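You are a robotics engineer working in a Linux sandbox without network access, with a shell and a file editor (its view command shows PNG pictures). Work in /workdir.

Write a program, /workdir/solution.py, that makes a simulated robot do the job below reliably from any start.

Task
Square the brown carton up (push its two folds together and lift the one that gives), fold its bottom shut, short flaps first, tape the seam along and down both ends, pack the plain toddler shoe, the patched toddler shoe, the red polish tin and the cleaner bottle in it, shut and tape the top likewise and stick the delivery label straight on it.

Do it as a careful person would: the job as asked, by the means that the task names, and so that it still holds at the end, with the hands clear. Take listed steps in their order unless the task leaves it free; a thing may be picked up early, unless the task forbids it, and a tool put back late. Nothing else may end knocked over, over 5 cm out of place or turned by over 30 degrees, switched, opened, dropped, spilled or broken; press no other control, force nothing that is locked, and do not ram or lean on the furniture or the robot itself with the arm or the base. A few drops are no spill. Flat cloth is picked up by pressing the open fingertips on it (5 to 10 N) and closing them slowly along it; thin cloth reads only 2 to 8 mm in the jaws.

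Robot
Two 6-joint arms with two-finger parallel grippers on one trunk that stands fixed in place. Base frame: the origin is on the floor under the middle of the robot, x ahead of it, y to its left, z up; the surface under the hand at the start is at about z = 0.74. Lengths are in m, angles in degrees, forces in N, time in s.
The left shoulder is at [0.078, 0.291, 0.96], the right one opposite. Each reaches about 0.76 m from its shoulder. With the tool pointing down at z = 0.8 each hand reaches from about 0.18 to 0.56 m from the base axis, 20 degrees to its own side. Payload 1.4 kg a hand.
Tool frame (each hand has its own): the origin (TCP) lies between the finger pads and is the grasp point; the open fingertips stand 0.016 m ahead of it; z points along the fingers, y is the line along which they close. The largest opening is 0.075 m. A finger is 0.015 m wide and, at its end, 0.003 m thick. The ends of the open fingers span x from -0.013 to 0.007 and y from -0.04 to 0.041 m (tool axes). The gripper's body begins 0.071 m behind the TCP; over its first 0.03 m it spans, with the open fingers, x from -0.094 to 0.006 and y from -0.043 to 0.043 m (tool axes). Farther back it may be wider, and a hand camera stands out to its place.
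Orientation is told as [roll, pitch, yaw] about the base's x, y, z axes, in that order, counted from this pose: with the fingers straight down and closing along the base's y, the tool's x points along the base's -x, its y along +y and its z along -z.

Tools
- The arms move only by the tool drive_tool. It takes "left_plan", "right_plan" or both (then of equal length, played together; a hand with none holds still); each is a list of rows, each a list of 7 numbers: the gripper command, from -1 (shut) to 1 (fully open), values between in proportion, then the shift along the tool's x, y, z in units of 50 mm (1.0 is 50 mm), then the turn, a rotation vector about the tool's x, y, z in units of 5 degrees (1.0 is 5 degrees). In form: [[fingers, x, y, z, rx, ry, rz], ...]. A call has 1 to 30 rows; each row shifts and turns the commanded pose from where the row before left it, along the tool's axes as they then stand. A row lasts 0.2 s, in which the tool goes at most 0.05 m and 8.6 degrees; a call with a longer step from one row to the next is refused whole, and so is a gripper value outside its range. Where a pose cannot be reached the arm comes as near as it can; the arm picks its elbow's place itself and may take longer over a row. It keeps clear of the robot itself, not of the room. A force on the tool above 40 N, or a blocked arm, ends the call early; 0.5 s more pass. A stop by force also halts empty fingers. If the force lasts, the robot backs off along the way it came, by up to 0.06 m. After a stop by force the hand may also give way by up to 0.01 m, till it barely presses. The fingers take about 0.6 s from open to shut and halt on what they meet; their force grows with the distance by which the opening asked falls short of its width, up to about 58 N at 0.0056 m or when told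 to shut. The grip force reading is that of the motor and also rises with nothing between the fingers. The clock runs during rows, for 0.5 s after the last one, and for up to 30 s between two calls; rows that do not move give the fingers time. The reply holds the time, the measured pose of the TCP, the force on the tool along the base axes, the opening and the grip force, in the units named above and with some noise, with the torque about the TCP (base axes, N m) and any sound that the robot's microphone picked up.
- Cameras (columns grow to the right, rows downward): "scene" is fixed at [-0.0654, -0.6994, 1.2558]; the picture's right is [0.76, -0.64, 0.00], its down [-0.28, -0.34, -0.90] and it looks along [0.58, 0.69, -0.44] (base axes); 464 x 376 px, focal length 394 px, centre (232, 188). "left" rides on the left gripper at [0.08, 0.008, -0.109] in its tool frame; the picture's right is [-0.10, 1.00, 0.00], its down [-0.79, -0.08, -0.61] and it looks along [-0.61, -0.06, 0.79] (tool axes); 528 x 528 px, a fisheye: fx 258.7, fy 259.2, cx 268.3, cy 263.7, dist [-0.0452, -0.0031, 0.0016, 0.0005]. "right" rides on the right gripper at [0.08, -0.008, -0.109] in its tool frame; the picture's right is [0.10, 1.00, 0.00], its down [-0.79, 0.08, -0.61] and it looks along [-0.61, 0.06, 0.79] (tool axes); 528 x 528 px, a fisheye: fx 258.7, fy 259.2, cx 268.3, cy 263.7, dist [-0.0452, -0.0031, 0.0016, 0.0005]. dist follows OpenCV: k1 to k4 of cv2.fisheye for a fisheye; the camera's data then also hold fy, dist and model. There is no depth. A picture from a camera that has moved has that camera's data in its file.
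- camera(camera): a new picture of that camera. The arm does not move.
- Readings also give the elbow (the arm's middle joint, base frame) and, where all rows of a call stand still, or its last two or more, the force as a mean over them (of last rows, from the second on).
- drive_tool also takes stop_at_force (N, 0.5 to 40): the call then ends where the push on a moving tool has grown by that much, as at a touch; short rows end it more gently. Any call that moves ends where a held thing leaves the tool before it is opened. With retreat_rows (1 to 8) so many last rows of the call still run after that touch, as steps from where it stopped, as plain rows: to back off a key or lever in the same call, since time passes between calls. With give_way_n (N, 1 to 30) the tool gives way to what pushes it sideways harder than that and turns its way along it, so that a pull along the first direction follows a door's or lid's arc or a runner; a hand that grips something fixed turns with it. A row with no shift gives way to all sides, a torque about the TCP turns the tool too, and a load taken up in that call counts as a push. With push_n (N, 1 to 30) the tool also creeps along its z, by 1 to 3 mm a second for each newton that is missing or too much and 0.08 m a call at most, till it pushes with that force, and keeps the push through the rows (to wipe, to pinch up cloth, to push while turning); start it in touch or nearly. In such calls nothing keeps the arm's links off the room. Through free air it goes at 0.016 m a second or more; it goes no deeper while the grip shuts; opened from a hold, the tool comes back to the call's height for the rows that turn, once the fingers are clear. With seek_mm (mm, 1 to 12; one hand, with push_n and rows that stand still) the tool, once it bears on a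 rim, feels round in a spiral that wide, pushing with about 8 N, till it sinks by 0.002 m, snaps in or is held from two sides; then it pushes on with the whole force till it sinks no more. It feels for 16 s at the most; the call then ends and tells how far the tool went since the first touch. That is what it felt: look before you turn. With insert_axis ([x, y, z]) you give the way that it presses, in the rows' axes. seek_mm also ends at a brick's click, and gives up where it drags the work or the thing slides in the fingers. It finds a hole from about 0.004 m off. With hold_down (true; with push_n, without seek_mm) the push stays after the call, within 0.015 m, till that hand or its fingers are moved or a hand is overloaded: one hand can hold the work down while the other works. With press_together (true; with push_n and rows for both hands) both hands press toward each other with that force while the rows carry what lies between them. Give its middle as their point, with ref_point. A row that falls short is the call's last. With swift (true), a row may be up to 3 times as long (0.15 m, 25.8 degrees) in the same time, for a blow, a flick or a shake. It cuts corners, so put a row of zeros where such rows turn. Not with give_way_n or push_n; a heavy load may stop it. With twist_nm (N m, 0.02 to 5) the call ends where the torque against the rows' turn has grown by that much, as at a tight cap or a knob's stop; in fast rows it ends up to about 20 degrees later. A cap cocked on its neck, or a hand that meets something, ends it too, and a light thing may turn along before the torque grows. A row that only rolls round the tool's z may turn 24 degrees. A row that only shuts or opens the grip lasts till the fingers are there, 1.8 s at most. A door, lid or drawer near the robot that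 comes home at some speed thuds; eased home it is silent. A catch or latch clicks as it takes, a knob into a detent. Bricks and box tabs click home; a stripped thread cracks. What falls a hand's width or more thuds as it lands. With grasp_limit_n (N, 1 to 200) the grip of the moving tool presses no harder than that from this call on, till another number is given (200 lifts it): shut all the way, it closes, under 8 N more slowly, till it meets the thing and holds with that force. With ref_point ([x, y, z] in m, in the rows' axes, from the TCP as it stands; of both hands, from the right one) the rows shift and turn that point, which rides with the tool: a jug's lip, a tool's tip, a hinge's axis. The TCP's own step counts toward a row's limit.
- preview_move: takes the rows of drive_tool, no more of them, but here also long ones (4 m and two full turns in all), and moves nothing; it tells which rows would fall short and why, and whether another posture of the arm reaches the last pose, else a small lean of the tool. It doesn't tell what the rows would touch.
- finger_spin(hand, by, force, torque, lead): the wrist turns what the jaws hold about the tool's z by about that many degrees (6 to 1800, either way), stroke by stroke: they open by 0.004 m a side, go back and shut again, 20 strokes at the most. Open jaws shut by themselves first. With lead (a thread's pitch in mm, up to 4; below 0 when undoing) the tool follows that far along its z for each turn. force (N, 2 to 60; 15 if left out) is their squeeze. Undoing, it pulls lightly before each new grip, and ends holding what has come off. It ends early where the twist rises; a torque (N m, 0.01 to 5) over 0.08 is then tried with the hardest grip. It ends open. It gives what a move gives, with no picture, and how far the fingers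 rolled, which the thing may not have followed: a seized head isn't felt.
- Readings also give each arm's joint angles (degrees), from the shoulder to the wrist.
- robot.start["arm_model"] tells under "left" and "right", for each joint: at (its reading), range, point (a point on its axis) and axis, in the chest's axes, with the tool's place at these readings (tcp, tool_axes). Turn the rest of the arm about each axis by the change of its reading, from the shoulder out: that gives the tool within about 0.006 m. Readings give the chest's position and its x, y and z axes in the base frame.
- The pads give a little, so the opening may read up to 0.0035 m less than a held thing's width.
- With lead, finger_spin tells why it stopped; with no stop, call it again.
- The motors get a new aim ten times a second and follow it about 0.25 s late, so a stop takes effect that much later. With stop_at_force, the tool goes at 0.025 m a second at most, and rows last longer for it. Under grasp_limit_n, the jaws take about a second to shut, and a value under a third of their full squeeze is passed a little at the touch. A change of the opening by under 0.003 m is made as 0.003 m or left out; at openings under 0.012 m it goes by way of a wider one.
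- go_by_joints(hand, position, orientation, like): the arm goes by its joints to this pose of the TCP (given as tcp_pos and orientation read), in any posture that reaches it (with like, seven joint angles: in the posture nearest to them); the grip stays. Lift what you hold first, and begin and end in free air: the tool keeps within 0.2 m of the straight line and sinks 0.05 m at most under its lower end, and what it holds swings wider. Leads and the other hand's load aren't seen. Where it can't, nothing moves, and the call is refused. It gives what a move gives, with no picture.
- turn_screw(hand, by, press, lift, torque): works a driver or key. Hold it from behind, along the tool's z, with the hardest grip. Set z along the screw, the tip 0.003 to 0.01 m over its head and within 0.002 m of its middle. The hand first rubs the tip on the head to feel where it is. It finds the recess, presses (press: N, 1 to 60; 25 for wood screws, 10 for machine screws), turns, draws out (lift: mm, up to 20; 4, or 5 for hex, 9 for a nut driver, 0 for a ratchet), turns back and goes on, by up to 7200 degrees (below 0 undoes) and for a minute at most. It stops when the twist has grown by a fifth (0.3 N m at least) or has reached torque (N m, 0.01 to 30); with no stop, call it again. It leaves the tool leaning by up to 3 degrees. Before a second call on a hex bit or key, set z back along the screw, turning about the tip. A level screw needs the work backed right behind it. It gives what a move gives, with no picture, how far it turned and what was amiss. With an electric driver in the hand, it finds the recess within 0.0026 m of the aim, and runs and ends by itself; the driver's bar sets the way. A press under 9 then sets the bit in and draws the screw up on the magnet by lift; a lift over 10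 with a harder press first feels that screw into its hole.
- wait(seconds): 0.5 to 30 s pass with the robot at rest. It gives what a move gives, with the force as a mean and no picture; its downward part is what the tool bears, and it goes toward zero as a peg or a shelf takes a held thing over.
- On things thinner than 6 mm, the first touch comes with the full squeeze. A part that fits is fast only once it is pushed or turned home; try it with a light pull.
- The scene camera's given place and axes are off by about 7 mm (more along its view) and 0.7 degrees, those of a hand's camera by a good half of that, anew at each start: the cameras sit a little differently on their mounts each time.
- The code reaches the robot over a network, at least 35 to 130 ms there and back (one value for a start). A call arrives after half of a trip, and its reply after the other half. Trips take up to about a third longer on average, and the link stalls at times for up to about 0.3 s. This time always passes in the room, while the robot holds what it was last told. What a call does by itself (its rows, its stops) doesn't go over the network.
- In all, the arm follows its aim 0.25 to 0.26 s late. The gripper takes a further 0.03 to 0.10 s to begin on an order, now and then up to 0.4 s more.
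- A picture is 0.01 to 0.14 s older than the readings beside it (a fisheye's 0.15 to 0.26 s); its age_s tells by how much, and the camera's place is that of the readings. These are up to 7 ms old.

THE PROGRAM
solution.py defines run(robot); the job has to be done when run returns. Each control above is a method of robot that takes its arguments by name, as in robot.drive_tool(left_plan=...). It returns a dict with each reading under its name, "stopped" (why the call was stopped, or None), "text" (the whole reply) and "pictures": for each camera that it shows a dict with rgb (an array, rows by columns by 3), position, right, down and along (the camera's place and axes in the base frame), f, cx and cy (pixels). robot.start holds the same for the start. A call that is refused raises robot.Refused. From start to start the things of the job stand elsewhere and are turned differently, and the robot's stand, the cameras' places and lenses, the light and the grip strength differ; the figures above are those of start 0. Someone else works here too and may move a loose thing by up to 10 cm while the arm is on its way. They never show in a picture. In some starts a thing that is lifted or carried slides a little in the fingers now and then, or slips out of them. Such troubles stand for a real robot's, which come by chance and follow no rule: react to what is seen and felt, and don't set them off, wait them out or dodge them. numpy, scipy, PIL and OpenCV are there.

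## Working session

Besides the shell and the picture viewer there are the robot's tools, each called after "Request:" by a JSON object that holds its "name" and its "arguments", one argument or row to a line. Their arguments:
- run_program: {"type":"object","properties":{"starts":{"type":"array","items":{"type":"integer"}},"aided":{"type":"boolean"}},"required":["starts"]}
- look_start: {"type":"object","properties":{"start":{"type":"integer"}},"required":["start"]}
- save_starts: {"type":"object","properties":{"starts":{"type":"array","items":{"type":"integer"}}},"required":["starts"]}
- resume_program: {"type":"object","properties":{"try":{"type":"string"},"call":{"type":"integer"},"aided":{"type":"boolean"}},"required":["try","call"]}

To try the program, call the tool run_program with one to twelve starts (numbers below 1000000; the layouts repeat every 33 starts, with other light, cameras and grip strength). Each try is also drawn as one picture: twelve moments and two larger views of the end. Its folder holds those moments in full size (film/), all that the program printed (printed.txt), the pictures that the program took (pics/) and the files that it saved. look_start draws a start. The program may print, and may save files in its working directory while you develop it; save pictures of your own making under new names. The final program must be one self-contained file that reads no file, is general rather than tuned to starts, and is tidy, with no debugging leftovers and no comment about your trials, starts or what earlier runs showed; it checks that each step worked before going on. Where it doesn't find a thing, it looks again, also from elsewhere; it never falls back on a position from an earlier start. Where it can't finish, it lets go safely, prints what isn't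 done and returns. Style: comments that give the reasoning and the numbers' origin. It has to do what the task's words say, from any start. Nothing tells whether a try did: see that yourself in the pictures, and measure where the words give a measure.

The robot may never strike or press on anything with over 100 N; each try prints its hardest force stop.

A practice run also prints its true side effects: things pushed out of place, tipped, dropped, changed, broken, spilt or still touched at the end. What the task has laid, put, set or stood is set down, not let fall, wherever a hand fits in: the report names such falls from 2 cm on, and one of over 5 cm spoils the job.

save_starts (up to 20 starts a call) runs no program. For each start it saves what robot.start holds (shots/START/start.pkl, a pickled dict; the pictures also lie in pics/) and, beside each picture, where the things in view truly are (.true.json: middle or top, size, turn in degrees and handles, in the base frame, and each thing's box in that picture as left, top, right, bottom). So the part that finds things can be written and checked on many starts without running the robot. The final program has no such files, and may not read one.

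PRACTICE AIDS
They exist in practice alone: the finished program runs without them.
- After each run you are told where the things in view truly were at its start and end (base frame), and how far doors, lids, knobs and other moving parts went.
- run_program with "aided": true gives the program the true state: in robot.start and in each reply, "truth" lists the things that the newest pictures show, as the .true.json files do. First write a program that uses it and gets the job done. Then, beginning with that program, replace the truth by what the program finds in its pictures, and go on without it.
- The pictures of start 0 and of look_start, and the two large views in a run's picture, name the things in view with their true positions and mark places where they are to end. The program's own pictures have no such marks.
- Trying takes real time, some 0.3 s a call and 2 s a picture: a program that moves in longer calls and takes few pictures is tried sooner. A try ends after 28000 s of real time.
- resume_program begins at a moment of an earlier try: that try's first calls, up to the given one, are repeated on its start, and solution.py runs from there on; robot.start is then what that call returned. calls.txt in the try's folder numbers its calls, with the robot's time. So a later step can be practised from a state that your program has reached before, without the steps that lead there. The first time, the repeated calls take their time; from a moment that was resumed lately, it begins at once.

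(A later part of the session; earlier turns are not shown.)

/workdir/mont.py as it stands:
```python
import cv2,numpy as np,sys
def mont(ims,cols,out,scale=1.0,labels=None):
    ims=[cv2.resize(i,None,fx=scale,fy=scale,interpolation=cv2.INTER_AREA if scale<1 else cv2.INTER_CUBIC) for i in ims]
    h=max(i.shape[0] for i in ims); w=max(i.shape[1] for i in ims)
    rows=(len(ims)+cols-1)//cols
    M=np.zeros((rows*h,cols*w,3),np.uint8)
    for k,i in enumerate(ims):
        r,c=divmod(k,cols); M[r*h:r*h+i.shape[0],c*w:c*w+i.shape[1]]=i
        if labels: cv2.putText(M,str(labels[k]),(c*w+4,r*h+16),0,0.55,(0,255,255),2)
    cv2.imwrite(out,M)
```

```bash
cd /workdir; cat fin/f_see.py
```

```text
def table_tint(pictures):
    return np.median(np.vstack([tints(picture)[is_teal(picture)] for picture in pictures]), axis=0)


def sort_colours(picture, table, arms):
    """Gives the picture its map of colours, told from the table's own tint; the robot's arms count as none.

    From the table's tint, greys lie at (0.33, 0), card at (0.52, -0.28), red at (1.2, -0.05) and the
    bottle's cap at (-0.3, -0.55); the limits lie between these.
    """
    u, v = np.moveaxis(tints(picture) - table, -1, 0)
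    light = cv2.GaussianBlur(picture.rgb[..., 1].astype(np.float32), (0, 0), 0.7)
    hidden = np.zeros(u.shape, np.uint8)
    away = np.linalg.norm(arms[:, :3] - picture.pose.p, axis=1)
    ahead = (picture.pose.local(arms[:, :3])[:, 2] > 0.2 * away) & (away > 2 * arms[:, 3])
    for at, size in zip(picture.pixels(arms[ahead, :3]), (arms[ahead, 3] + 0.005) / away[ahead] * picture.f[0]):
        cv2.circle(hidden, tuple(at.astype(int).tolist()), int(1.1 * size), 1, -1)
    lit = picture.rgb.max(axis=-1) > 20
    teal = lit & (u < 0.17) & (abs(v + 0.02) < 0.13)
    red = lit & (u > 0.65) & (v > 0.06 - 0.3 * u)
    brown = lit & (u > 0.36) & (v < -0.17) & ~red
    green = lit & (u < 0.12) & (v < -0.22)
    bare = np.median(light[teal]) if teal.any() else 100
    grey = (abs(u - 0.33) < 0.14) & (abs(v) < 0.17)
    white = grey & (light > 1.35 * bare) & (hidden == 0)
    dark = (light < 1.1 * bare) & (light > 8) & (hidden == 0)
    # Scuffed paint lies on the line from the table's tint toward (0.33, -0.1).
    paint = ndimage.binary_opening(lit & (u < 0.25) & (abs(v + 0.3 * np.maximum(u, 0)) < 0.06) & (hidden == 0), np.ones((3, 3)))
    picture.colours = {"teal": teal, "paint": paint, "red": red, "brown": brown, "green": green, "white": white, "dark": dark,
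                       "shown": (hidden == 0) & (light > 8)}


class View:
    """One place of a picture as a pinhole camera would see it, so that straight edges are straight."""

    HALF = 110  # pixels

    def __init__(self, picture, centre, radius, table):
        ray = centre - picture.pose.p
        self.picture, self.pose = picture, Pose(picture.pose.p, tool_axes(ray, picture.pose.r[:, 0]))
        self.f = self.HALF / math.tan(math.asin(min(radius / np.linalg.norm(ray), 0.88)))
        across = (np.arange(2 * self.HALF + 1) - self.HALF) / self.f
        x, y = np.meshgrid(across, across)
        rays = np.stack([x, y, np.ones_like(x)], axis=-1) @ self.pose.r.T
        self.at = picture.pixels(self.pose.p + rays).astype(np.float32)
        # Wall, soles and tape are brown too, so brown only tells of the carton where the table is behind it.
        self.over_table = table(self.pose.p + rays * (TABLE_Z - self.pose.p[2]) / np.minimum(rays[..., 2:], -1e-3))
        self.maps = {}

    def worth(self, weights):
        """What each pixel tells for a part whose colours count by these weights."""
        if weights not in self.maps:
            self.maps[weights] = sum(weight * (self.over_table if name == "brown" else 1) * cv2.remap(
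                self.picture.colours[name].astype(np.float32), self.at[..., 0], self.at[..., 1], cv2.INTER_LINEAR)
                for name, weight in weights).astype(np.float32)
        return self.maps[weights]

    def outline(self, solids):
        mask = np.zeros(self.at.shape[:2], np.uint8)
        for corners in solids:
            q = self.pose.local(corners)
            at = np.clip(q[:, :2] / np.maximum(q[:, 2:], 0.01) * self.f + self.HALF, -3000, 3000)
            cv2.fillConvexPoly(mask, cv2.convexHull(np.round(16 * at).astype(np.int32)), 1, shift=4)
        return mask

    def score(self, parts):
        total = 0.0
        for solids, weights in parts:
            mask = self.outline(solids)
            total += cv2.mean(self.worth(weights), mask)[0] * cv2.countNonZero(mask)
        return total


def climb(score, start, steps, halvings):
    """Compass search: it copes with a score that counts whole pixels."""
    x, best, steps = np.array(start, float), score(start), np.array(steps, float)
    for _ in range(halvings):
        for _ in range(12):
            before = x
            for move in np.diag(steps)[steps > 0]:
                for sign in (1, -1):
                    value = score(x + sign * move)
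                    if value > best:
                        x, best = x + sign * move, value
                        break
            if before is x:
                break
            value = score(2 * x - before)
            if value > best:
                x, best = 2 * x - before, value
        steps /= 2
    return x, best


def cuboid(xs, ys, zs):
    return np.array(list(itertools.product(xs, ys, zs)), float)


def drum(x, y, radius, zs):
    return np.array([(x + radius * cs(a)[0], y + radius * cs(a)[1], z) for a in range(0, 360, 20) for z in zs])


def mirrored(points):
    return np.array([(x, side * y, z) for x, y, z in points for side in (1, -1)])


def level(x, y, turn):
    return Pose((x, y, TABLE_Z), rot_z(turn))


def counts(**weights):
    return tuple(weights.items())


# A thing, in its own frame (on the table, under its middle); all sizes were measured in the pictures.
# looks: parts, each a list of convex solids and the weights that the colours count by inside their outline.
# spot: the colour, height and size by which it is first spotted; turns: those to try; sure: the least agreement.
# bulk: boxes round it, each its middle and half its size.
Thing = collections.namedtuple("Thing", "looks spot turns sure bulk")
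SHOE = Thing([([mirrored([(-0.072, 0.008, 0.003), (-0.058, 0.021, 0.003), (0.025, 0.0275, 0.003), (0.055, 0.024, 0.003),
                          (0.072, 0.009, 0.005), (0.06, 0.014, 0.018), (0.025, 0.018, 0.026), (-0.005, 0.006, 0.04),
                          (-0.055, 0.017, 0.039), (-0.068, 0.006, 0.042)])], counts(red=1, teal=-1)),
              # The opening, which is not red, tells the heel from the toe.
              ([mirrored([(-0.06, 0.005, 0.039), (-0.048, 0.012, 0.037), (-0.025, 0.012, 0.035)])], counts(red=-2))],
             ("red", 0.025, 0.06), range(0, 360, 45), 0.36, [((0, 0, 0.021), (0.072, 0.028, 0.021))])
TIN = Thing([([drum(0, 0, 0.029, (0, 0.024))], counts(red=2, teal=-1)), ([drum(0, 0, 0.04, (0, 0.024))], counts(red=-1))],
            ("red", 0.02, 0.05), (0,), 0.5, [((0, 0, 0.012), (0.029, 0.029, 0.012))])
BOTTLE = Thing([([drum(0, 0, 0.019, (0, 0.058))], counts(white=0.3, green=0.3, teal=-0.6)),
                ([drum(0, 0, 0.012, (0.072, 0.089))], counts(green=2, teal=-1))],
               ("green", 0.082, 0.025), (0,), 0.3, [((0, 0, 0.0445), (0.019, 0.019, 0.0445))])
# The label lies on its feeder, 75 mm high, with its free end (-x) toward the robot.
LABEL = Thing([([cuboid((-0.057, 0.057), (-0.038, 0.038), (0.075,))], counts(white=1.6, dark=-0.7)),
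               ([cuboid((-0.07, 0.072), (-0.053, 0.053), (0.075,))], counts(white=-0.6))],
              ("white", 0.075, 0.09), (-40, 0, 40), 0.4, [((0.027, 0, 0.037), (0.06, 0.06, 0.037))])
# The tape gun lies on its side; its frame is under the handle, with x toward the nose.
GUN = Thing([([cuboid((-0.0595, 0.07), (-0.011, 0.011), (0.012, 0.046)), drum(0.125, 0.026, 0.038, (0.056,))], counts(red=1, teal=-1)),
             ([drum(0.125, 0.026, 0.055, (0.006, 0.054)), drum(0.235, -0.035, 0.0125, (0.004, 0.054))], counts(teal=-1))],
            ("red", 0.05, 0.06), range(-60, 121, 30), 0.55,
            [((0.005, 0, 0.029), (0.065, 0.012, 0.018)), ((0.125, 0.026, 0.029), (0.05, 0.055, 0.029)), ((0.21, -0.025, 0.029), (0.038, 0.023, 0.029))])
# The flat carton, with x along its walls to the robot's right. Its bottom flaps face the robot.
FLAT = Thing([([cuboid((-0.206, 0.206), (-0.1405, 0.1405), (0, 0.008))], counts(brown=1, teal=-1))],
             ("brown", 0.005, 0.25), (-120, -90, -60), 0.6, [((0, 0, 0.007), (0.207, 0.141, 0.007))])
THINGS = {"gun": GUN, "carton": FLAT, "label": LABEL, "plain shoe": SHOE, "patched shoe": SHOE, "tin": TIN, "bottle": BOTTLE}
GOODS = ("plain shoe", "patched shoe", "tin", "bottle")


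def placed_looks(looks, pose):
    return [([pose.at(solid) for solid in solids], weights) for solids, weights in looks]


def bulk_blocks(thing, pose):
    return [(pose @ Pose(middle), np.array(half)) for middle, half in thing.bulk]


def bulk_balls(thing, pose):
    return np.vstack([block_balls(*block) for block in bulk_blocks(thing, pose)])


# The squared carton: creases 240 by 170 mm apart, walls 111 mm high, long flaps 85 and short ones 79 mm, board 4 mm.
# Its frame lies amid the walls, with x along the long walls (to the robot's left) and y toward the robot.
LONG, SHORT, WALL, FLAP = 0.12, 0.085, 0.0555, 0.085
OUTSIDE = vec(0.124, 0.089)
OPEN, HALF_SHUT, SHUT = "open", "short flaps in", "shut"


class Carton:
    """The squared carton: where it is, whether it lies on a long wall, and how its two ends are."""

    def __init__(self, place, lying, lower, upper, shear=0.0):
        self.place, self.lying, self.lower, self.upper, self.shear = np.array(place, float), lying, lower, upper, shear
        self.below, self.above = (WALL + (0.0025 if end == SHUT else FLAP + 0.001) for end in (lower, upper))

    def frame(self):
        """On the table under the walls' middle."""
        return level(*self.place)

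    def walls(self):
        """The walls' frame. When it lies, its upper end faces the robot."""
        if self.lying:
            return self.frame() @ Pose((0, 0, 0.004 + SHORT * cs(self.shear)[0]), rot(vec(1, 0, 0), -90))
        return self.frame() @ Pose((0, 0, self.below))

    def height(self):
        return self.below + self.above

    def block(self):
        half = vec(OUTSIDE[0] + abs(SHORT * cs(self.shear)[1]), OUTSIDE[1], self.height() / 2)
        return self.walls() @ Pose((0, 0, (self.above - self.below) / 2)), half

    def looks(self):
        def plate(xs, ys, zs):
            corners = cuboid(xs, ys, zs)
            return corners + np.outer(corners[:, 1], (-cs(self.shear)[1], cs(self.shear)[0] - 1, 0))
        x, y = OUTSIDE
        ends = [-self.below + 0.006 * (self.lower == OPEN), self.above - 0.006 if self.upper == OPEN else WALL]
        solids = [plate((-x, x), (side * y, side * (y - 0.005)), (-self.below, self.above)) for side in (1, -1)]
        solids += [plate((side * x, side * (x - 0.005)), (-y, y), ends) for side in (1, -1)]
        solids += [plate((-x, x), (-y, y), (z,)) for z, end in ((-self.below, self.lower), (self.above, self.upper)) if end == SHUT]
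        if self.upper == HALF_SHUT:
            solids += [plate((side * x, side * 0.043), (-y, y), (WALL,)) for side in (1, -1)]
        return placed_looks([(solids, counts(brown=1, teal=-1))], self.walls())

    def at(self, x):
        """The same carton at other numbers: its place, and its shear if there is a fourth."""
        return Carton(x[:3], self.lying, self.lower, self.upper, *x[3:])


def fit(pictures, model, guess, steps, table, leeway=0.03, most=3, halvings=6):
    """Moves a model till it covers its colours best, in the pictures that show the place best.

    Returns its numbers and how well they agree: 1 where all of its outline has the right colour.
    """
    corners = np.vstack([solid for solids, _ in model(guess) for solid in solids])
    centre = (corners.min(axis=0) + corners.max(axis=0)) / 2
    radius = np.linalg.norm(corners - centre, axis=1).max() + leeway

    def shows(picture):
        at = picture.pixels(np.vstack([corners, centre]))
        inside = np.linalg.norm(at - picture.c, axis=1) < 250
        column, row = np.clip(at.astype(int), 0, np.array(picture.rgb.shape[:2]) - 1).T
        ray = centre - picture.pose.p
        return np.mean(inside & picture.colours["shown"][row, column]) ** 2 * -ray[2] / (ray @ ray)

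    views = [View(picture, centre, radius, table) for picture in sorted(pictures, key=shows)[-most:] if shows(picture) > 0.1]
    if not views:
        return np.array(guess, float), 0.0
    areas = []  # what the arms hide does not count against the model, up to half of it
    for view in views:
        mask = view.outline(model(guess)[0][0])
        areas.append(max(cv2.countNonZero(mask), 1) * max(0.5, cv2.mean(view.worth(counts(shown=1)), mask)[0]))

    def score(x):
        parts = model(x)
        return np.mean([view.score(parts) / area for view, area in zip(views, areas)])

    return climb(score, guess, steps, halvings)


def spots(pictures, colour, height, size):
    """Places where most pictures show a patch of a colour at this height, the likeliest first."""
    grid = table_grid(0.005) + height * UP
    votes, seen = 0.0, 0.5
    for picture in pictures:
        near = np.linalg.norm(grid - picture.pose.p, axis=-1) < 0.65
        shown = near * picture.sample(picture.colours["shown"].astype(np.float32), grid)
        votes, seen = votes + shown * picture.sample(picture.colours[colour].astype(np.float32), grid), seen + shown
    share = ndimage.gaussian_filter(votes / seen, size / 0.015) - ndimage.gaussian_filter(votes / seen, size / 0.006)
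    peaks = (share == ndimage.maximum_filter(share, int(size / 0.005) | 1)) & (share > 0.05)
    return grid[peaks][np.argsort(-share[peaks])]
```

```bash
cd /workdir; cat fin/g_scene.py; cat kept.py
```

```text
# Views for the first look round: the place looked at (x, y), from how far, how steeply down, swung by how much off
# the line from the shoulder, and rolled by how much. They cover the table, and differ enough in every joint to
# tell the arms' errors apart.
SURVEY = {"left": [(0.35, 0.25, 0.34, 85, 25, -40), (0.5, 0.15, 0.28, 85, 50, -40), (0.6, 0.05, 0.34, 40, 50, 0),
                   (0.45, -0.1, 0.4, 40, 50, -40), (0.4, 0.1, 0.4, 40, -25, -40), (0.35, 0.1, 0.28, 85, -50, 0),
                   (0.55, -0.1, 0.34, 60, -50, 40), (0.55, 0.25, 0.34, 50, -50, 40)],
          "right": [(0.6, -0.05, 0.34, 40, 50, 0), (0.4, -0.55, 0.34, 40, 50, 0), (0.6, -0.55, 0.4, 40, 25, -40),
                    (0.5, -0.5, 0.28, 85, 50, -40), (0.35, -0.5, 0.4, 60, 25, 40), (0.45, -0.15, 0.28, 72, -25, 0),
                    (0.6, -0.35, 0.4, 40, -50, 40), (0.45, -0.4, 0.4, 40, -25, -40)]}
CELL = 0.005  # of the table's map


def view_pose(hand, target, distance, down, swing, roll=0.0):
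    """The hand's pose whose camera has the target 14 degrees above its picture's middle, clear of the fingers."""
    out = rot_z(swing) @ unit((target - arm_base(hand)) * vec(1, 1, 0))
    ray = out * cs(down)[0] - UP * cs(down)[1]
    c, s = cs(down - 14 + 37.6)  # the camera looks 37.6 degrees off the fingers' line
    r = rot(ray, roll) @ tool_axes(out * c - UP * s, -out * s - UP * c)
    return Pose(target - distance * ray - r @ vec(0.08, 0.008 * SIDE[hand], -0.109), r)


class Scene:
    """What the hands' cameras have found out about the table and the things on it."""

    def __init__(self, rig):
        self.rig, self.places, self.tint = rig, {}, {}
        self.carton = None  # once it is squared
        self.free = np.ones(table_grid(CELL).shape[:2], bool)  # table without clutter
        self.edge, self.back = 0.0, MAP_X[1]  # the table's near edge, and the foot of the instruction card
        self.held = {h: None for h in HANDS}  # a thing's name and the grip on it
        self.home = self.rest = None  # where the gun was found, and where it lies meanwhile
        self.hold = None  # where the carton was when the left hand took hold of its flaps

    def spot(self, x, y, turn, from_edge):
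        return level(max(x, self.edge + from_edge), y, turn)

    def on_table(self, points):
        cells = np.round((points[..., :2] - (MAP_X[0], MAP_Y[0])) / CELL).astype(int)
        inside = np.clip(cells, 0, np.array(self.free.shape) - 1)
        return self.free[inside[..., 0], inside[..., 1]] & np.all(cells == inside, axis=-1)

    def survey(self):
        rig, shots, arms = self.rig, [], []
        rig.blocks["unseen things"] = (Pose((0.5, 0, TABLE_Z)), vec(1, 1, 0.095))
        rig.blocks["unseen back"] = (Pose((0.9, 0, TABLE_Z)), vec(0.22, 1, 0.4))

        def shoot(hand):
            picture = rig.picture(hand)
            shots.append((hand, rig.joints(hand), picture))
            arms.append(np.vstack([rig.balls(h) for h in HANDS]))

        for h in HANDS:
            shoot(h)
        rig.park(*HANDS)
        for h in HANDS:
            for x, y, *how in SURVEY[h]:
                rig.travel(h, view_pose(h, vec(x, y, TABLE_Z), *how))
                shoot(h)
            rig.park(h)
        rig.arms = calibrate(shots, {h: rig.arms[h].mount for h in HANDS})
        self.tint = {h: table_tint([picture for hand, _, picture in shots if hand == h]) for h in HANDS}
        pictures = [picture for _, _, picture in shots]
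        for (h, _, picture), balls in zip(shots, arms):
            sort_colours(picture, self.tint[h], balls)
        self.map_table(pictures)
        del rig.blocks["unseen things"], rig.blocks["unseen back"]

    def map_table(self, pictures):
        """The table is where any picture shows its paint; what else stands on it is clutter to keep clear of."""
        grid, blocks = table_grid(CELL), self.rig.blocks
        x, y = grid[..., 0], grid[..., 1]
        bare = np.any([picture.sample(picture.colours["paint"].astype(np.uint8), grid)
                       * (np.linalg.norm(grid - picture.pose.p, axis=-1) < 0.75) for picture in pictures], axis=0)
        bare = ndimage.binary_opening(ndimage.binary_closing(bare, np.ones((4, 4))), np.ones((3, 3)))
        columns = np.flatnonzero(bare.sum(axis=0) > 15)
        self.edge = np.median(x[bare[:, columns].argmax(axis=0), 0])
        self.free = (x >= self.edge) & (x <= x[bare.sum(axis=1) > 30].max()) & (y >= y[0, columns[0]]) & (y <= y[0, columns[-1]])
        clutter = self.free & ~bare

        def find(*names):
            for name in names:
                for block, half in bulk_blocks(THINGS[name], self.locate(name, "left" if names[0] == "label" else "right", pictures)):
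                    # A thing also hides the table beside it, the more the higher it is.
                    clutter[np.all(abs(block.local(grid)[..., :2]) < half[:2] + 0.012 + 2 * half[2], axis=-1)] = False

        # The instruction card is the one wide thing behind the carton. It leans back by 30 degrees.
        find("gun", "carton")
        wide = ndimage.binary_opening(clutter & (abs(y + 0.17) < 0.3) & (x > self.edge + 0.3), np.ones((4, 30)))
        if wide.any():
            self.back = x[wide].min()
            low, high = np.percentile(y[wide & (x < self.back + 0.08)], (0, 100))
            foot = Pose((self.back, (low + high) / 2, TABLE_Z), rot(vec(0, 1, 0), 29))
            blocks["instructions"] = (foot @ Pose((0.1, 0, 0.1)), vec(0.1, (high - low) / 2, 0.23))
            self.free &= (x < self.back) | (y < low) | (y > high)
            log("   card", self.back.round(3), round(low, 2), round(high, 2))
        find("label", *GOODS)
        # The patch is a tan cap on the toe.
        shoes, toe = [self.places[name] for name in GOODS[:2]], cuboid((0.054, 0.06, 0.066), (-0.006, 0, 0.006), (0.018,))
        shoes.sort(key=lambda at: sum(p.sample(np.float32(p.colours["brown"]), level(*at).at(toe)[None]).sum() for p in pictures))
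        for name, place in zip(GOODS, shoes):
            self.put(name, place)
        pieces, count = ndimage.label(ndimage.binary_opening(clutter & self.free, np.ones((7, 7))))
        for n in range(1, count + 1):
            middle, size, turn = cv2.minAreaRect(grid[pieces == n][:, :2].astype(np.float32))
            blocks[f"clutter {n}"] = (level(*middle, turn), vec(size[0] / 2 + 0.005, size[1] / 2 + 0.005, 0.11))
            log("   clutter", np.round(middle, 2), np.round(size, 2))
        self.free &= ~ndimage.binary_dilation(pieces > 0, iterations=2)
        log("   edge", self.edge.round(3))

    def look(self, hand):
        picture = self.rig.picture(hand)
        sort_colours(picture, self.tint[hand], np.vstack([self.rig.balls(h) for h in HANDS]))
        return picture

    def views(self, hand, target, distance, down):
        """Pictures of a place, one after the other, each from a new side."""
        rig, used = self.rig, []
        options = itertools.product((1, 1.2, 1.45, 1.7), (0, -12, 12, -24), (0, 25, -25, 50, -50))
        for farther, steeper, swing in sorted(options, key=lambda o: 60 * o[0] + abs(o[1]) + 0.4 * abs(o[2])):
            pose = view_pose(hand, target, distance * farther, down + steeper, swing)
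            if margin(hand, pose) < 5 or any(np.linalg.norm(pose.p - p) < 0.1 for p in used):
                continue
            balls = rig.balls(hand, pose)
            if min(rig.room(balls), gap_between(balls, rig.balls(OTHER[hand]))) > 0.03:
                used.append(pose.p)
                rig.travel(hand, pose)
                yield self.look(hand)

    def put(self, name, place):
        self.places[name] = vec(place[0], place[1], wrap(place[2]))
        for i, block in enumerate(bulk_blocks(THINGS[name], level(*place))):
            self.rig.blocks[f"{name} {i}"] = block

    def remove(self, name):
        """The thing has left the table, or is about to."""
        self.rig.blocks = {key: block for key, block in self.rig.blocks.items() if not key.startswith(name)}

    def search(self, name, pictures):
        """Looks for a thing in the pictures: first where it was, then all over. Notes its place if it is found."""
        thing = THINGS[name]
        colour, height, size = thing.spot
        steps = vec(size / 5, size / 5, 10 * (len(thing.turns) > 1))

        def fitted(guess, **how):
            return fit(pictures, lambda x: placed_looks(thing.looks, level(*x)), guess, steps, self.on_table, **how)

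        place, agrees = fitted(self.places[name]) if name in self.places else (None, 0)
        if agrees < thing.sure or np.linalg.norm((place - self.places[name])[:2]) > 0.015:
            others = [block for key, block in self.rig.blocks.items() if key.startswith(tuple(THINGS)) and not key.startswith(name)]
            # The goods and the label lie on the carton's left. Far right there is red clutter.
            seen = [at[:2] for at in spots(pictures, colour, height, size)
                    if self.on_table(at) and (name in ("gun", "carton") or at[1] > -0.3)
                    and all(np.any(abs(block.local(at)[:2]) > half[:2]) for block, half in others)]
            middle = np.array(thing.bulk[len(thing.bulk) // 2][0])
            tries = [fitted((*(at - (rot_z(turn) @ middle)[:2]), turn), leeway=0.05, halvings=3) for at in seen[:8] for turn in thing.turns]
            if tries:
                place, agrees = max(fitted(max(tries, key=lambda t: t[1])[0]), (place, agrees), key=lambda t: t[1])
        if len(pictures) < 6: keep(name, pictures, self.places.get(name), place)  # dev
        log("   search", name, compare(name, place), "q%.2f" % agrees)
        if agrees >= thing.sure:
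            self.put(name, place)
        return agrees >= thing.sure

    def locate(self, name, hand, pictures=()):
        """Finds a thing in the pictures, or else in new ones: of where it was, then of the whole table."""
        def more():
            if name in self.places:
                middle = level(*self.places[name]).at(THINGS[name].bulk[len(THINGS[name].bulk) // 2][0])
                yield from itertools.islice(self.views(hand, middle, 0.15 + 1.2 * THINGS[name].spot[2], 68), 2)
            for h in (hand, OTHER[hand]):
                self.rig.park(OTHER[h])
                for x, y in ((0.4, 0.0), (0.6, 0.05), (0.55, 0.3 * SIDE[h]), (0.35, 0.3 * SIDE[h]), (0.45, 0.55 * SIDE[h])):
                    yield from itertools.islice(self.views(h, vec(x, y - 0.1 * (h == "right"), TABLE_Z), 0.32, 60), 1)
            self.rig.park(OTHER[hand])

        if not (pictures and self.search(name, pictures)):
            pictures = []
            for picture in more():
                pictures.append(picture)
                if self.search(name, pictures):
                    break
            else:
                raise Trouble(f"the {name} is not to be seen")
        return level(*self.places[name])

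    def set_carton(self, carton):
        self.remove("carton")
        self.carton, self.rig.blocks["carton"] = carton, carton.block()

    def carton_pictures(self, *hands):
        """Two pictures of the carton, low enough to show where it meets the table."""
        pictures = []
        for h in hands:
            pictures += itertools.islice(self.views(h, self.carton.block()[0].p - 0.03 * UP, 0.36, 45), 2 // len(hands))
        return pictures

    def fit_carton(self, pictures, carton, shear_step=0.0):
        x = (*carton.place, carton.shear)
        for steps in ((0.02, 0.02, 6, 0), (0.006, 0.006, 2, shear_step)):
            x, agrees = fit(pictures, lambda x: carton.at(x).looks(), x, steps, self.on_table, leeway=0.04, most=4, halvings=4)
        keep("carton", pictures, carton, x)  # dev
        log("   carton", compare("box", carton.at(x)), "q%.2f" % agrees)
        return carton.at(x), agrees

    def locate_carton(self, *hands, shear_step=0.0):
        carton, agrees = self.fit_carton(self.carton_pictures(*hands), self.carton, shear_step)
        self.set_carton(carton)
        return carton
# kept.py: load fits saved by keep(); draw overlays
import glob,pickle,sys,os
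from mont import mont
src=''.join(open(f).read() for f in sorted(glob.glob('/workdir/fin/[a-z]_*.py')))
spy=open('/workdir/dev/spy.py').read().replace('open("log.txt", "w")','open("/dev/null","w")')
exec(src+spy); DRY=True
def load(f):
    d=pickle.load(open(f,'rb')); P=[]
    for q in d['pics']:
        p=object.__new__(Picture); p.__dict__.update(q); p.rgb=cv2.imdecode(q['rgb'],1); p.pose=unflat(q['pose'])
        p.colours={k:np.unpackbits(v)[:528*528].reshape(528,528).astype(bool) for k,v in q['colours'].items()}; P.append(p)
    d['pics']=P; d['guess']=unflat(d['guess']); sc=object.__new__(Scene); sc.free=d['free']; d['scene']=sc; return d
def true_carton(d):
    T=d['truth']; g=d['guess']
    if 'brown carton' not in T: return None
    th=next((T[n]['now'] for n in('left wall','right wall') if n in T),None)
    if th is None and 'back wall' in T: th=180-T['back wall']['now']
    f=T['brown carton']; c=np.array(f['centre'][:2])
    if 'back wall' in T: mid=(c+T['back wall']['centre'][:2])/2
    else: return None
    return vec(*mid, f['yaw']+180*round((g.place[2]-f['yaw'])/180), 90-th)
def draw(p,parts,col,img=None):
    img=p.rgb[...,::-1].copy() if img is None else img
    for solids,_ in parts:
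        for s in solids:
            try: h=spatial.ConvexHull(s,qhull_options='QJ')
            except Exception: continue
            E={tuple(sorted(e)) for t in h.simplices for e in itertools.combinations(t,2)} if len(s)>8 else [(i,j) for i in range(len(s)) for j in range(i) if bin(i^j).count('1')==1]
            for i,j in E: cv2.polylines(img,[np.round(16*p.pixels(np.linspace(s[i],s[j],8))).astype(np.int32)],False,col,1,cv2.LINE_AA,4)
    return img
def classes(p):
    img=np.zeros((528,528,3),np.uint8)
    for k,c in dict(teal=(120,120,0),brown=(40,110,190),red=(0,0,255),green=(0,255,0),white=(255,255,255)).items(): img[p.colours[k]]=c
    img[~p.colours['shown']]=60
    return img
```

```bash
cd /workdir; cat fin/i_carton.py
```

```text
# Where the work is done: x, y and turn, and how far from the table's edge it has to be at least. These places lie
# where both arms reach; they were found by a search over the arms' joint ranges.
SQUARING = (0.43, -0.285, -90, 0.10)
FIRST_STAND = (0.385, -0.18, 108, 0.10)
SEALING = (0.415, -0.175, 122, 0.11)
TIPPING = (0.30, -0.15, 88, 0.02)
PACKING = (0.39, -0.29, 98, 0.10)
RELAY = (0.42, -0.06, 45, 0.06)
# In the flat carton's frame: its left fold, the crease at which the lower short wall begins, and its right fold.
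LEFT_FOLD, LOWER_CREASE, RIGHT_FOLD = vec(-0.205, 0, 0), vec(0.035, 0, 0), vec(0.205, 0, 0)
TIP_EDGE = FINGERTIP + vec(0, 0.003, 0)  # of the shut right fingers, on their left side


def sliding(start, end):
    return [start.toward(end, share) for share in np.linspace(0, 1, 6)]


def fold_axes(lean, ahead):
    """In the flat carton's frame: the back of the shut fingers toward a fold, pointing to the right by `lean`."""
    return rot(vec(0, 1, 0), -lean) @ leaning(90, ahead)


def backstop(flat, ahead, out=0.0, up=0.0):
    """The left fingertips on the table at the left fold; they lean away, so that the rising wall has room."""
    return flat @ tipped(LEFT_FOLD + vec(-out, 0, up + 0.0017), fold_axes(35, ahead))


def backstop_lean(scene, flat, *but):
    return best((0, 10, 20, -10, 30), lambda k: scene.rig.ease("left", [backstop(flat, k, 0.014, up) for up in (0.004, 0.06)], 0, "carton", *but),
                "reach the left fold")


def work_room(scene):
    """The room that the carton's squaring and sealing take, as balls."""
    flat = scene.spot(*SQUARING)
    poses = [backstop(flat, backstop_lean(scene, flat, "gun", *GOODS), 0.014, up) for up in (0, 0.06)]
    blocks = [(at @ Pose((0, 0, 0.007)), vec(0.207, 0.141, 0.007)) for at in sliding(level(*scene.places["carton"]), flat)[1:]]
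    blocks += [(flat @ Pose(LEFT_FOLD, rot(vec(0, 1, 0), -135)) @ Pose((0.085, 0, 0)), vec(0.085, 0.141, 0.012)),  # the over-folded wall
               (flat @ Pose(RIGHT_FOLD + vec(0.03, 0, 0.05)), vec(0.025, 0.07, 0.05))]  # the right fingers
    blocks += [(scene.spot(*spot) @ Pose((0, 0, 0.02)), vec(0.14, 0.105, 0.02)) for spot in (FIRST_STAND, SEALING, PACKING)]
    return np.vstack([hand_balls("left", pose, 0) for pose in poses] + [block_balls(*block) for block in blocks])


def in_the_way(name, at, room, gap):
    return min(gap_to_block(room, *block) for block in bulk_blocks(THINGS[name], at)) < gap


def put_gun_aside(scene):
    """The gun has to leave the carton's room, and to lie so that the hand can take it for taping."""
    room = work_room(scene)
    scene.home = level(*scene.places["gun"]) if scene.home is None else scene.home

    def suits(at, slack):
        return (grip_ease(scene, "right", "gun", at, GUN_WORK) > 0.6 + 15 * slack and not in_the_way("gun", at, room, 0.012 + slack)
                and fits(scene, "gun", at, 0.008 + slack))

    if not suits(level(*scene.places["gun"]), 0):
        places = (at for at in places_near(scene.home.shifted(vec(-0.05, -0.65 - scene.home.p[1], 0)), 0.16, 0.02, range(-20, 61, 10)) if suits(at, 0.012))
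        carry(scene, "right", "gun", list(itertools.islice(places, 10)))
    scene.rest = level(*scene.places["gun"])
    scene.rig.park("right")


def put_goods_aside(scene):
    room = work_room(scene)
    for name in GOODS:
        at = level(*scene.places[name])
        if in_the_way(name, at, room, 0.012):
            turns = range(-90, 91, 30) if "shoe" in name else (0,)
            places = (to for to in places_near(at, 0.4, 0.025, turns)
                      if math.dist(to.p[:2], arm_base("left")[:2]) < 0.56 and fits(scene, name, to, 0.03) and not in_the_way(name, to, room, 0.025))
            carry(scene, "left", name, list(itertools.islice(places, 40)))
    scene.rig.park("left")


def slide_flat(scene):
    """Drags the flat carton to its place under both hands' fingertips; only the pads' corners have any friction."""
    rig, to = scene.rig, scene.spot(*SQUARING)
    for _ in range(4):
        flat = scene.locate("carton", "right")
        if np.linalg.norm(flat.p - to.p) < 0.015 and abs(heading(to.r.T @ flat.r[:, 0])) < 5:
            return
        way = sliding(flat, to)

        def finger(h, at, lean, up=0.0):
            place = at.at((-0.155 if h == "left" else 0.12, 0, 0.008 + up))
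            return tipped(place, leaning(heading(place - arm_base(h)), lean), EDGE_END)

        lean = {h: best((25, 35, 45, 50, 15), lambda k: rig.ease(h, [finger(h, at, k) for at in way], 0, "carton"), "reach the flat carton")
                for h in HANDS}
        rig.fingers(left=0, right=0)
        rig.approach(**{h: finger(h, flat, lean[h], 0.04) for h in HANDS})
        rig.settle(*HANDS)
        rig.move(speed=0.05, **{h: [finger(h, flat, lean[h]), finger(h, flat, lean[h]).pressing(-6 * UP)] for h in HANDS})
        # The soft wrists trail by the drag, some 3 N each, so they are led by that.
        drag = {h: 2.5 * unit(finger(h, to, 0).p - finger(h, flat, 0).p) for h in HANDS}
        rig.move(speed=0.04, rest=2, **{h: [finger(h, at, lean[h]).pressing(drag[h] - 6 * UP) for at in way[1:]] for h in HANDS})
        rig.move(speed=0.06, **{h: [finger(h, to, lean[h]), finger(h, to, lean[h], 0.05)] for h in HANDS})
        scene.put("carton", (*to.p[:2], heading(to.r[:, 0])))
        rig.park("left")
    raise Trouble("the flat carton does not follow the fingers")


def feel_table(rig, hand):
    """Tells the slanting fingertips, 12 mm above the table, to go 4 mm into it: some 15 N. Returns by how much its
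    height was misjudged. A stop on force would not do, for the joints' friction sets that off in free air."""
    start = rig.goal[hand]
    rig.move(speed=0.012, rest=1, **{hand: start.shifted(-0.016 * UP)})
    off = rig.pose(hand).at(FINGERTIP)[2] - start.at(FINGERTIP)[2] + 0.012
    rig.move(speed=0.05, rest=1, **{hand: start})
    log("   table", hand, round(off, 4))
    return np.clip(off, -0.003, 0.003)


def square_up(scene):
    """The left fingertips back the left fold; the right ones push the right fold toward it and lift it."""
    rig, flat = scene.rig, level(*scene.places["carton"])
    ahead = backstop_lean(scene, flat)

    def fold(angle):
        """The right fold's crease when the walls stand at an angle, and the line to it from the left fold."""
        place = LOWER_CREASE + 2 * SHORT * vec(cs(angle)[0], 0, cs(angle)[1])
        return place + found, unit(place - LEFT_FOLD)

    def on_edge(angle, push=0.0, out=0.0):
        """The fingertips' edge, for they alone have friction, on that crease."""
        place, line = fold(angle)
        r = fold_axes(np.interp(angle, (50, 75), (-25, -10)), 0)
        return (flat @ tipped(place + out * line, r, TIP_EDGE)).pressing(-push * flat.r @ line)

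    def on_corner(angle, push=0.0, out=0.0):
        """The fingers' slippery back on the raised fold, 20 mm from their tips; it tapers by 12 degrees. At first it
        pushes toward the left fold, later so steeply that the table's friction alone holds the carton."""
        place, line = fold(angle)
        slope = max(math.degrees(math.asin(line[2])), np.interp(angle, (60, 92, 115, 135), (0, 63, 63, 55)))
        r = fold_axes(slope - 12, np.interp(angle, (20, 80), (0, 18)))
        away = vec(cs(slope)[0], 0, cs(slope)[1])
        return (flat @ tipped(place + (0.011 + out) * away + 0.02 * r[:, 2], r)).pressing(-push * flat.r @ away)

    def behind(push=0.0, out=0.0, up=-0.003):
        return backstop(flat, ahead, out, up + off["left"]).pressing(0.6 * push * flat.r[:, 0])

    def squeeze(finger, *steps):
        """Returns how far apart the two hands' fingertips are then."""
        rig.move(speed=0.035, rest=3, right=[finger(*step) for step in steps], left=[behind(step[1]) for step in steps])
        watch(steps[-1], round(np.linalg.norm(rig.pose("right").at(FINGERTIP) - rig.pose("left").at(FINGERTIP)), 3))  # dev
        return np.linalg.norm(rig.pose("right").at(FINGERTIP) - rig.pose("left").at(FINGERTIP))

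    rig.fingers(left=0, right=0)
    beside = {"left": backstop(flat, ahead, 0.014, 0.012), "right": flat @ tipped(RIGHT_FOLD + vec(0.02, 0, 0.0133), fold_axes(-25, 0))}
    rig.approach(**{h: beside[h].shifted(0.04 * UP) for h in HANDS})
    rig.move(speed=0.06, **beside)
    rig.settle(*HANDS)
    off = {h: feel_table(rig, h) for h in HANDS}
    rig.move(speed=0.03, left=[behind(0, 0.014), behind()])
    # The push has a lever only within 2.5 mm of the crease, which lies 10 mm above the table. The soft wrist
    # lets the tips sink as they meet the fold, so the height is corrected by where they have got to.
    found = (0.008 + off["right"]) * UP
    for _ in range(6):
        rig.move(speed=0.025, rest=1, right=[on_edge(2, 0, 0.006), on_edge(2, 0, -0.018)])
        x, _, z = flat.local(rig.pose("right").at(TIP_EDGE)) - off["right"] * UP
        log("   edge", round(x, 4), round(z, 4))
        if abs(z - 0.0103) < 0.0013:
            break
        rig.move(speed=0.04, right=on_edge(2, 0, 0.006))
        found = found + (0.0103 - z) * UP
    # Once the carton is off the table, its weight no longer holds it flat, and the folds give at about 12 N.
    rig.move(speed=0.03, right=on_edge(12, 1, -0.018))
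    found = vec(x - RIGHT_FOLD[0], 0, 0.004 + off["right"])
    if squeeze(on_edge, (12, 5)) < 0.395:
        raise Trouble("the fingertips have slipped off a fold")
    if squeeze(on_edge, (14, 17), (16, 17), (25, 13), (40, 8), (55, 5), (72, 3)) > 0.36:
        raise Trouble("the folds do not give")
    # That leaves the fold some 5 cm high, for a better hold. The creases keep only about 0.6 of a fold, so the
    # wall is then taken on to its stop at 135 degrees.
    rig.move(speed=0.05, left=behind(), right=[on_edge(65), on_edge(50, 0, 0.01), on_edge(35, 0, 0.03), on_edge(20, 0, 0.035), on_corner(11, 0, 0.025)])
    watch("back")  # dev
    squeeze(on_corner, (11, 0), (20, 6), (35, 5), (50, 4), (60, 3), (76, 2), (84, 2), (92, 2), (95, 2))
    rig.move(speed=0.08, left=[behind(0, 0.03, 0.03), behind(0, 0.11, 0.16)])
    watch(95)  # dev
    rig.move(speed=0.04, rest=2, right=[on_corner(105, 1.5), on_corner(115, 1.5), on_corner(135, 1.5), on_corner(139, 3)])
    watch(141)  # dev
    rig.wait(12)  # the creases creep, which is worth 15 degrees
    rig.move(speed=0.05, right=[on_corner(angle) for angle in (135, 115, 105, 92)] + [on_corner(88, 0, 0.015), on_corner(88, 0, 0.04)])
    watch("end")  # dev
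    middle = flat.at((LEFT_FOLD + LOWER_CREASE) / 2)
    scene.set_carton(Carton((*middle[:2], heading(-flat.r[:, 0])), True, OPEN, OPEN))
    rig.park("left")
    if abs(scene.locate_carton("right", shear_step=4).shear) > 20:
        raise Trouble("the carton has not stayed square")


def stand_up(scene, spot):
    """Stands the lying carton on its far end: the right hand pinches the upper flap at the near end and lifts it."""
    rig, carton, to = scene.rig, scene.carton, scene.spot(*spot)
    tube = Pose(carton.walls().p, rot_z(carton.place[2] - 90))  # x runs away from the robot
    edge = vec(carton.below, 0, -OUTSIDE[1])  # that it rolls on
    start, end = Pose(tube.at(edge), tube.r), to @ Pose((0, OUTSIDE[1], 0), rot_z(-90))

    def pinch(skew, angle, share=1.0, lift=0.0, bend=0.0):
        at = start.toward(end, share).shifted(lift * UP) @ Pose((0, 0, 0), rot(vec(0, 1, 0), angle)) @ Pose(-edge)
        jaws = Pose((0.014 - FLAP, 0, 0), tool_axes(vec(cs(skew)[0], cs(skew)[1], 0), vec(0, -1, 0)))
        bent, straight = (at @ Pose((-WALL, 0, SHORT + 0.002), rot(vec(0, 1, 0), b)) @ jaws for b in (bend, 0))
        return bent if 0 < angle < 70 else Pose(straight.p, bent.r)

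    # It hangs from the flap at 56 degrees, and is carried so. The flap's bend, which springs back, spares the wrist.
    way = ((0, 0, 0, 15), (8, 0, 0, 15), (25, 0.2, 0, 15), (42, 0.55, 0.005, 10), (56, 0.9, 0.015, 3), (56, 1, 0.015, 0),
           (58, 1, 0, 0), (70, 1, 0, -4), (80, 1, 0, -9), (90, 1, 0, -18))
    skew = best((-8, 0, 8, -16, 16), lambda k: 0.5 + margin("right", *(pinch(k, *step) for step in way)) / 16, "stand the carton up")
    way, away = [pinch(skew, *step) for step in way], pinch(skew, 90, 1, 0, -32) @ Pose((0, 0, -0.045))
    rig.fingers(right=0.05)
    rig.travel("right", way[0] @ Pose((0, 0, -0.045)))
    rig.settle("right")
    rig.move(speed=0.06, right=way[0])
    rig.fingers(rows=4, right=0)
    check_flap(rig)
    rig.load["right"] = Load(weight=1.3)
    rig.move(speed=0.08, spin=25, rest=1, right=way[1:-2])
    rig.load["right"] = NO_LOAD
    rig.fingers(right=0.012)  # past its balance it settles by itself, between loose fingers
    rig.move(speed=0.06, spin=25, rest=1, right=way[-2:])
    rig.fingers(right=0.04)
    rig.move(speed=0.08, right=away)
    scene.set_carton(Carton((*to.p[:2], heading(to.r[:, 0])), False, carton.lower, carton.upper))
    scene.locate_carton("right", shear_step=3 * (carton.lower == OPEN))


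def check_flap(rig):
    if not 0.001 < rig.opening("right") < 0.008:
        raise Trouble("the flap is not between the fingers")


def shift(scene, spot):
    """Moves the standing carton by its near long flap."""
    rig, to = scene.rig, scene.spot(*spot)
    for _ in range(3):
        carton = scene.carton
        box = carton.frame()
        if np.linalg.norm(box.p - to.p) < 0.012 and abs(heading(to.r.T @ box.r[:, 0])) < 4:
            return

        def pinch(at, lean, up=0.0):
            # Higher up, the wrist can't point straight down.
            return at @ Pose((0, SHORT + 0.001, carton.height() - 0.023 + up), rot(vec(1, 0, 0), -250 * up) @ leaning(180, lean))

        lean = best((0, 10, 20, 30, -10, 40), lambda k: 0.5 + margin("right", pinch(box, k), pinch(to, k)) / 10,
                    "reach the near flap")
        rig.fingers(right=0.05)
        rig.travel("right", pinch(box, lean, 0.05))
        rig.move(speed=0.08, right=pinch(box, lean))
        rig.settle("right")
        rig.fingers(rows=4, right=0)
        check_flap(rig)
        rig.move(speed=0.05, spin=20, right=[pinch(at, lean, 0.005) for at in sliding(box, to)])
        rig.settle("right")
        rig.move(speed=0.05, right=pinch(to, lean))
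        rig.fingers(right=0.04)
        rig.move(speed=0.08, right=pinch(to, lean, 0.05))
        scene.set_carton(carton.at((*to.p[:2], heading(to.r[:, 0]))))
        scene.locate_carton("right")


def tip_over(scene):
    """Lays the standing carton down, its open end toward the robot.

    Each hand's pads straddle an end wall's upper edge near the front, and make a pivot that it swings on.
    """
    rig, carton, edge = scene.rig, scene.locate_carton("right"), scene.spot(*TIPPING)
    far, high = OUTSIDE[1] + 0.066, carton.height() - 0.022  # the pivot, from the edge that the carton rolls on

    def pivot(angle):
        # Lifted, it hangs at 58 degrees; till then it is free to be carried to where it is to lie.
        c, s = cs(max(angle, 50))
        at = (carton.frame() @ Pose((0, 0.066, 0))).toward(edge @ Pose((0, far * c - high * s, 0)), min(angle / 45, 1))
        return at.shifted((high * cs(angle)[0] + far * cs(angle)[1] + np.interp(angle, (0, 45, 55), (0, 0.008, 0))) * UP)

    def pad(h, at, ahead, gap=0.0, push=0.0):
        inward = -SIDE[h] * at.r[:, 0]
        along = inward * (0.85 if h == "left" else 0.75) - UP - at.r[:, 1] * ahead
        r = rot_z(-0.35 * (heading(at.r[:, 0]) - 90)) @ tool_axes(along, at.r[:, 1])
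        corner = max((vec(x, -0.0375 * np.sign(r[:, 1] @ inward), 0.016) for x in (-0.008, 0.001)), key=lambda c: r @ c @ inward)
        return tipped(at.p - inward * (OUTSIDE[0] + gap), r, corner).pressing(push * inward)

    way = [pivot(angle) for angle in (0, 10, 20, 30, 40, 45, 50, 55, 62, 70, 80, 90)]
    ahead = {h: best(options, lambda k: 0.3 + margin(h, *(pad(h, at, k) for at in way)) / 10, "reach the carton's ends")
             for h, options in (("left", (0.25, 0.5, 0.75, 0.0)), ("right", (1.0, 0.75, 1.25, 0.5)))}
    rig.fingers(left=0.075, right=0.075)
    rig.approach(**{h: pad(h, way[0], ahead[h], 0.025).shifted(0.015 * UP) for h in HANDS})
    rig.move(speed=0.05, **{h: pad(h, way[0], ahead[h], 0.015) for h in HANDS})
    rig.settle(*HANDS)
    rig.move(speed=0.03, rest=2, **{h: [pad(h, way[0], ahead[h], 0, push) for push in (0, 8)] for h in HANDS})
    rig.move(speed=0.05, spin=25, rest=2, **{h: [pad(h, at, ahead[h], 0, 8) for at in way[1:]] for h in HANDS})
    rig.move(speed=0.04, **{h: [pad(h, way[-1], ahead[h]), pad(h, way[-1], ahead[h], 0.03).shifted(0.015 * UP)] for h in HANDS})
    middle = edge.at((0, -carton.below - 0.008, 0))
    scene.set_carton(Carton((*middle[:2], heading(edge.r[:, 0])), True, SHUT, OPEN))
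    rig.park("left")
    scene.locate_carton("right")
```

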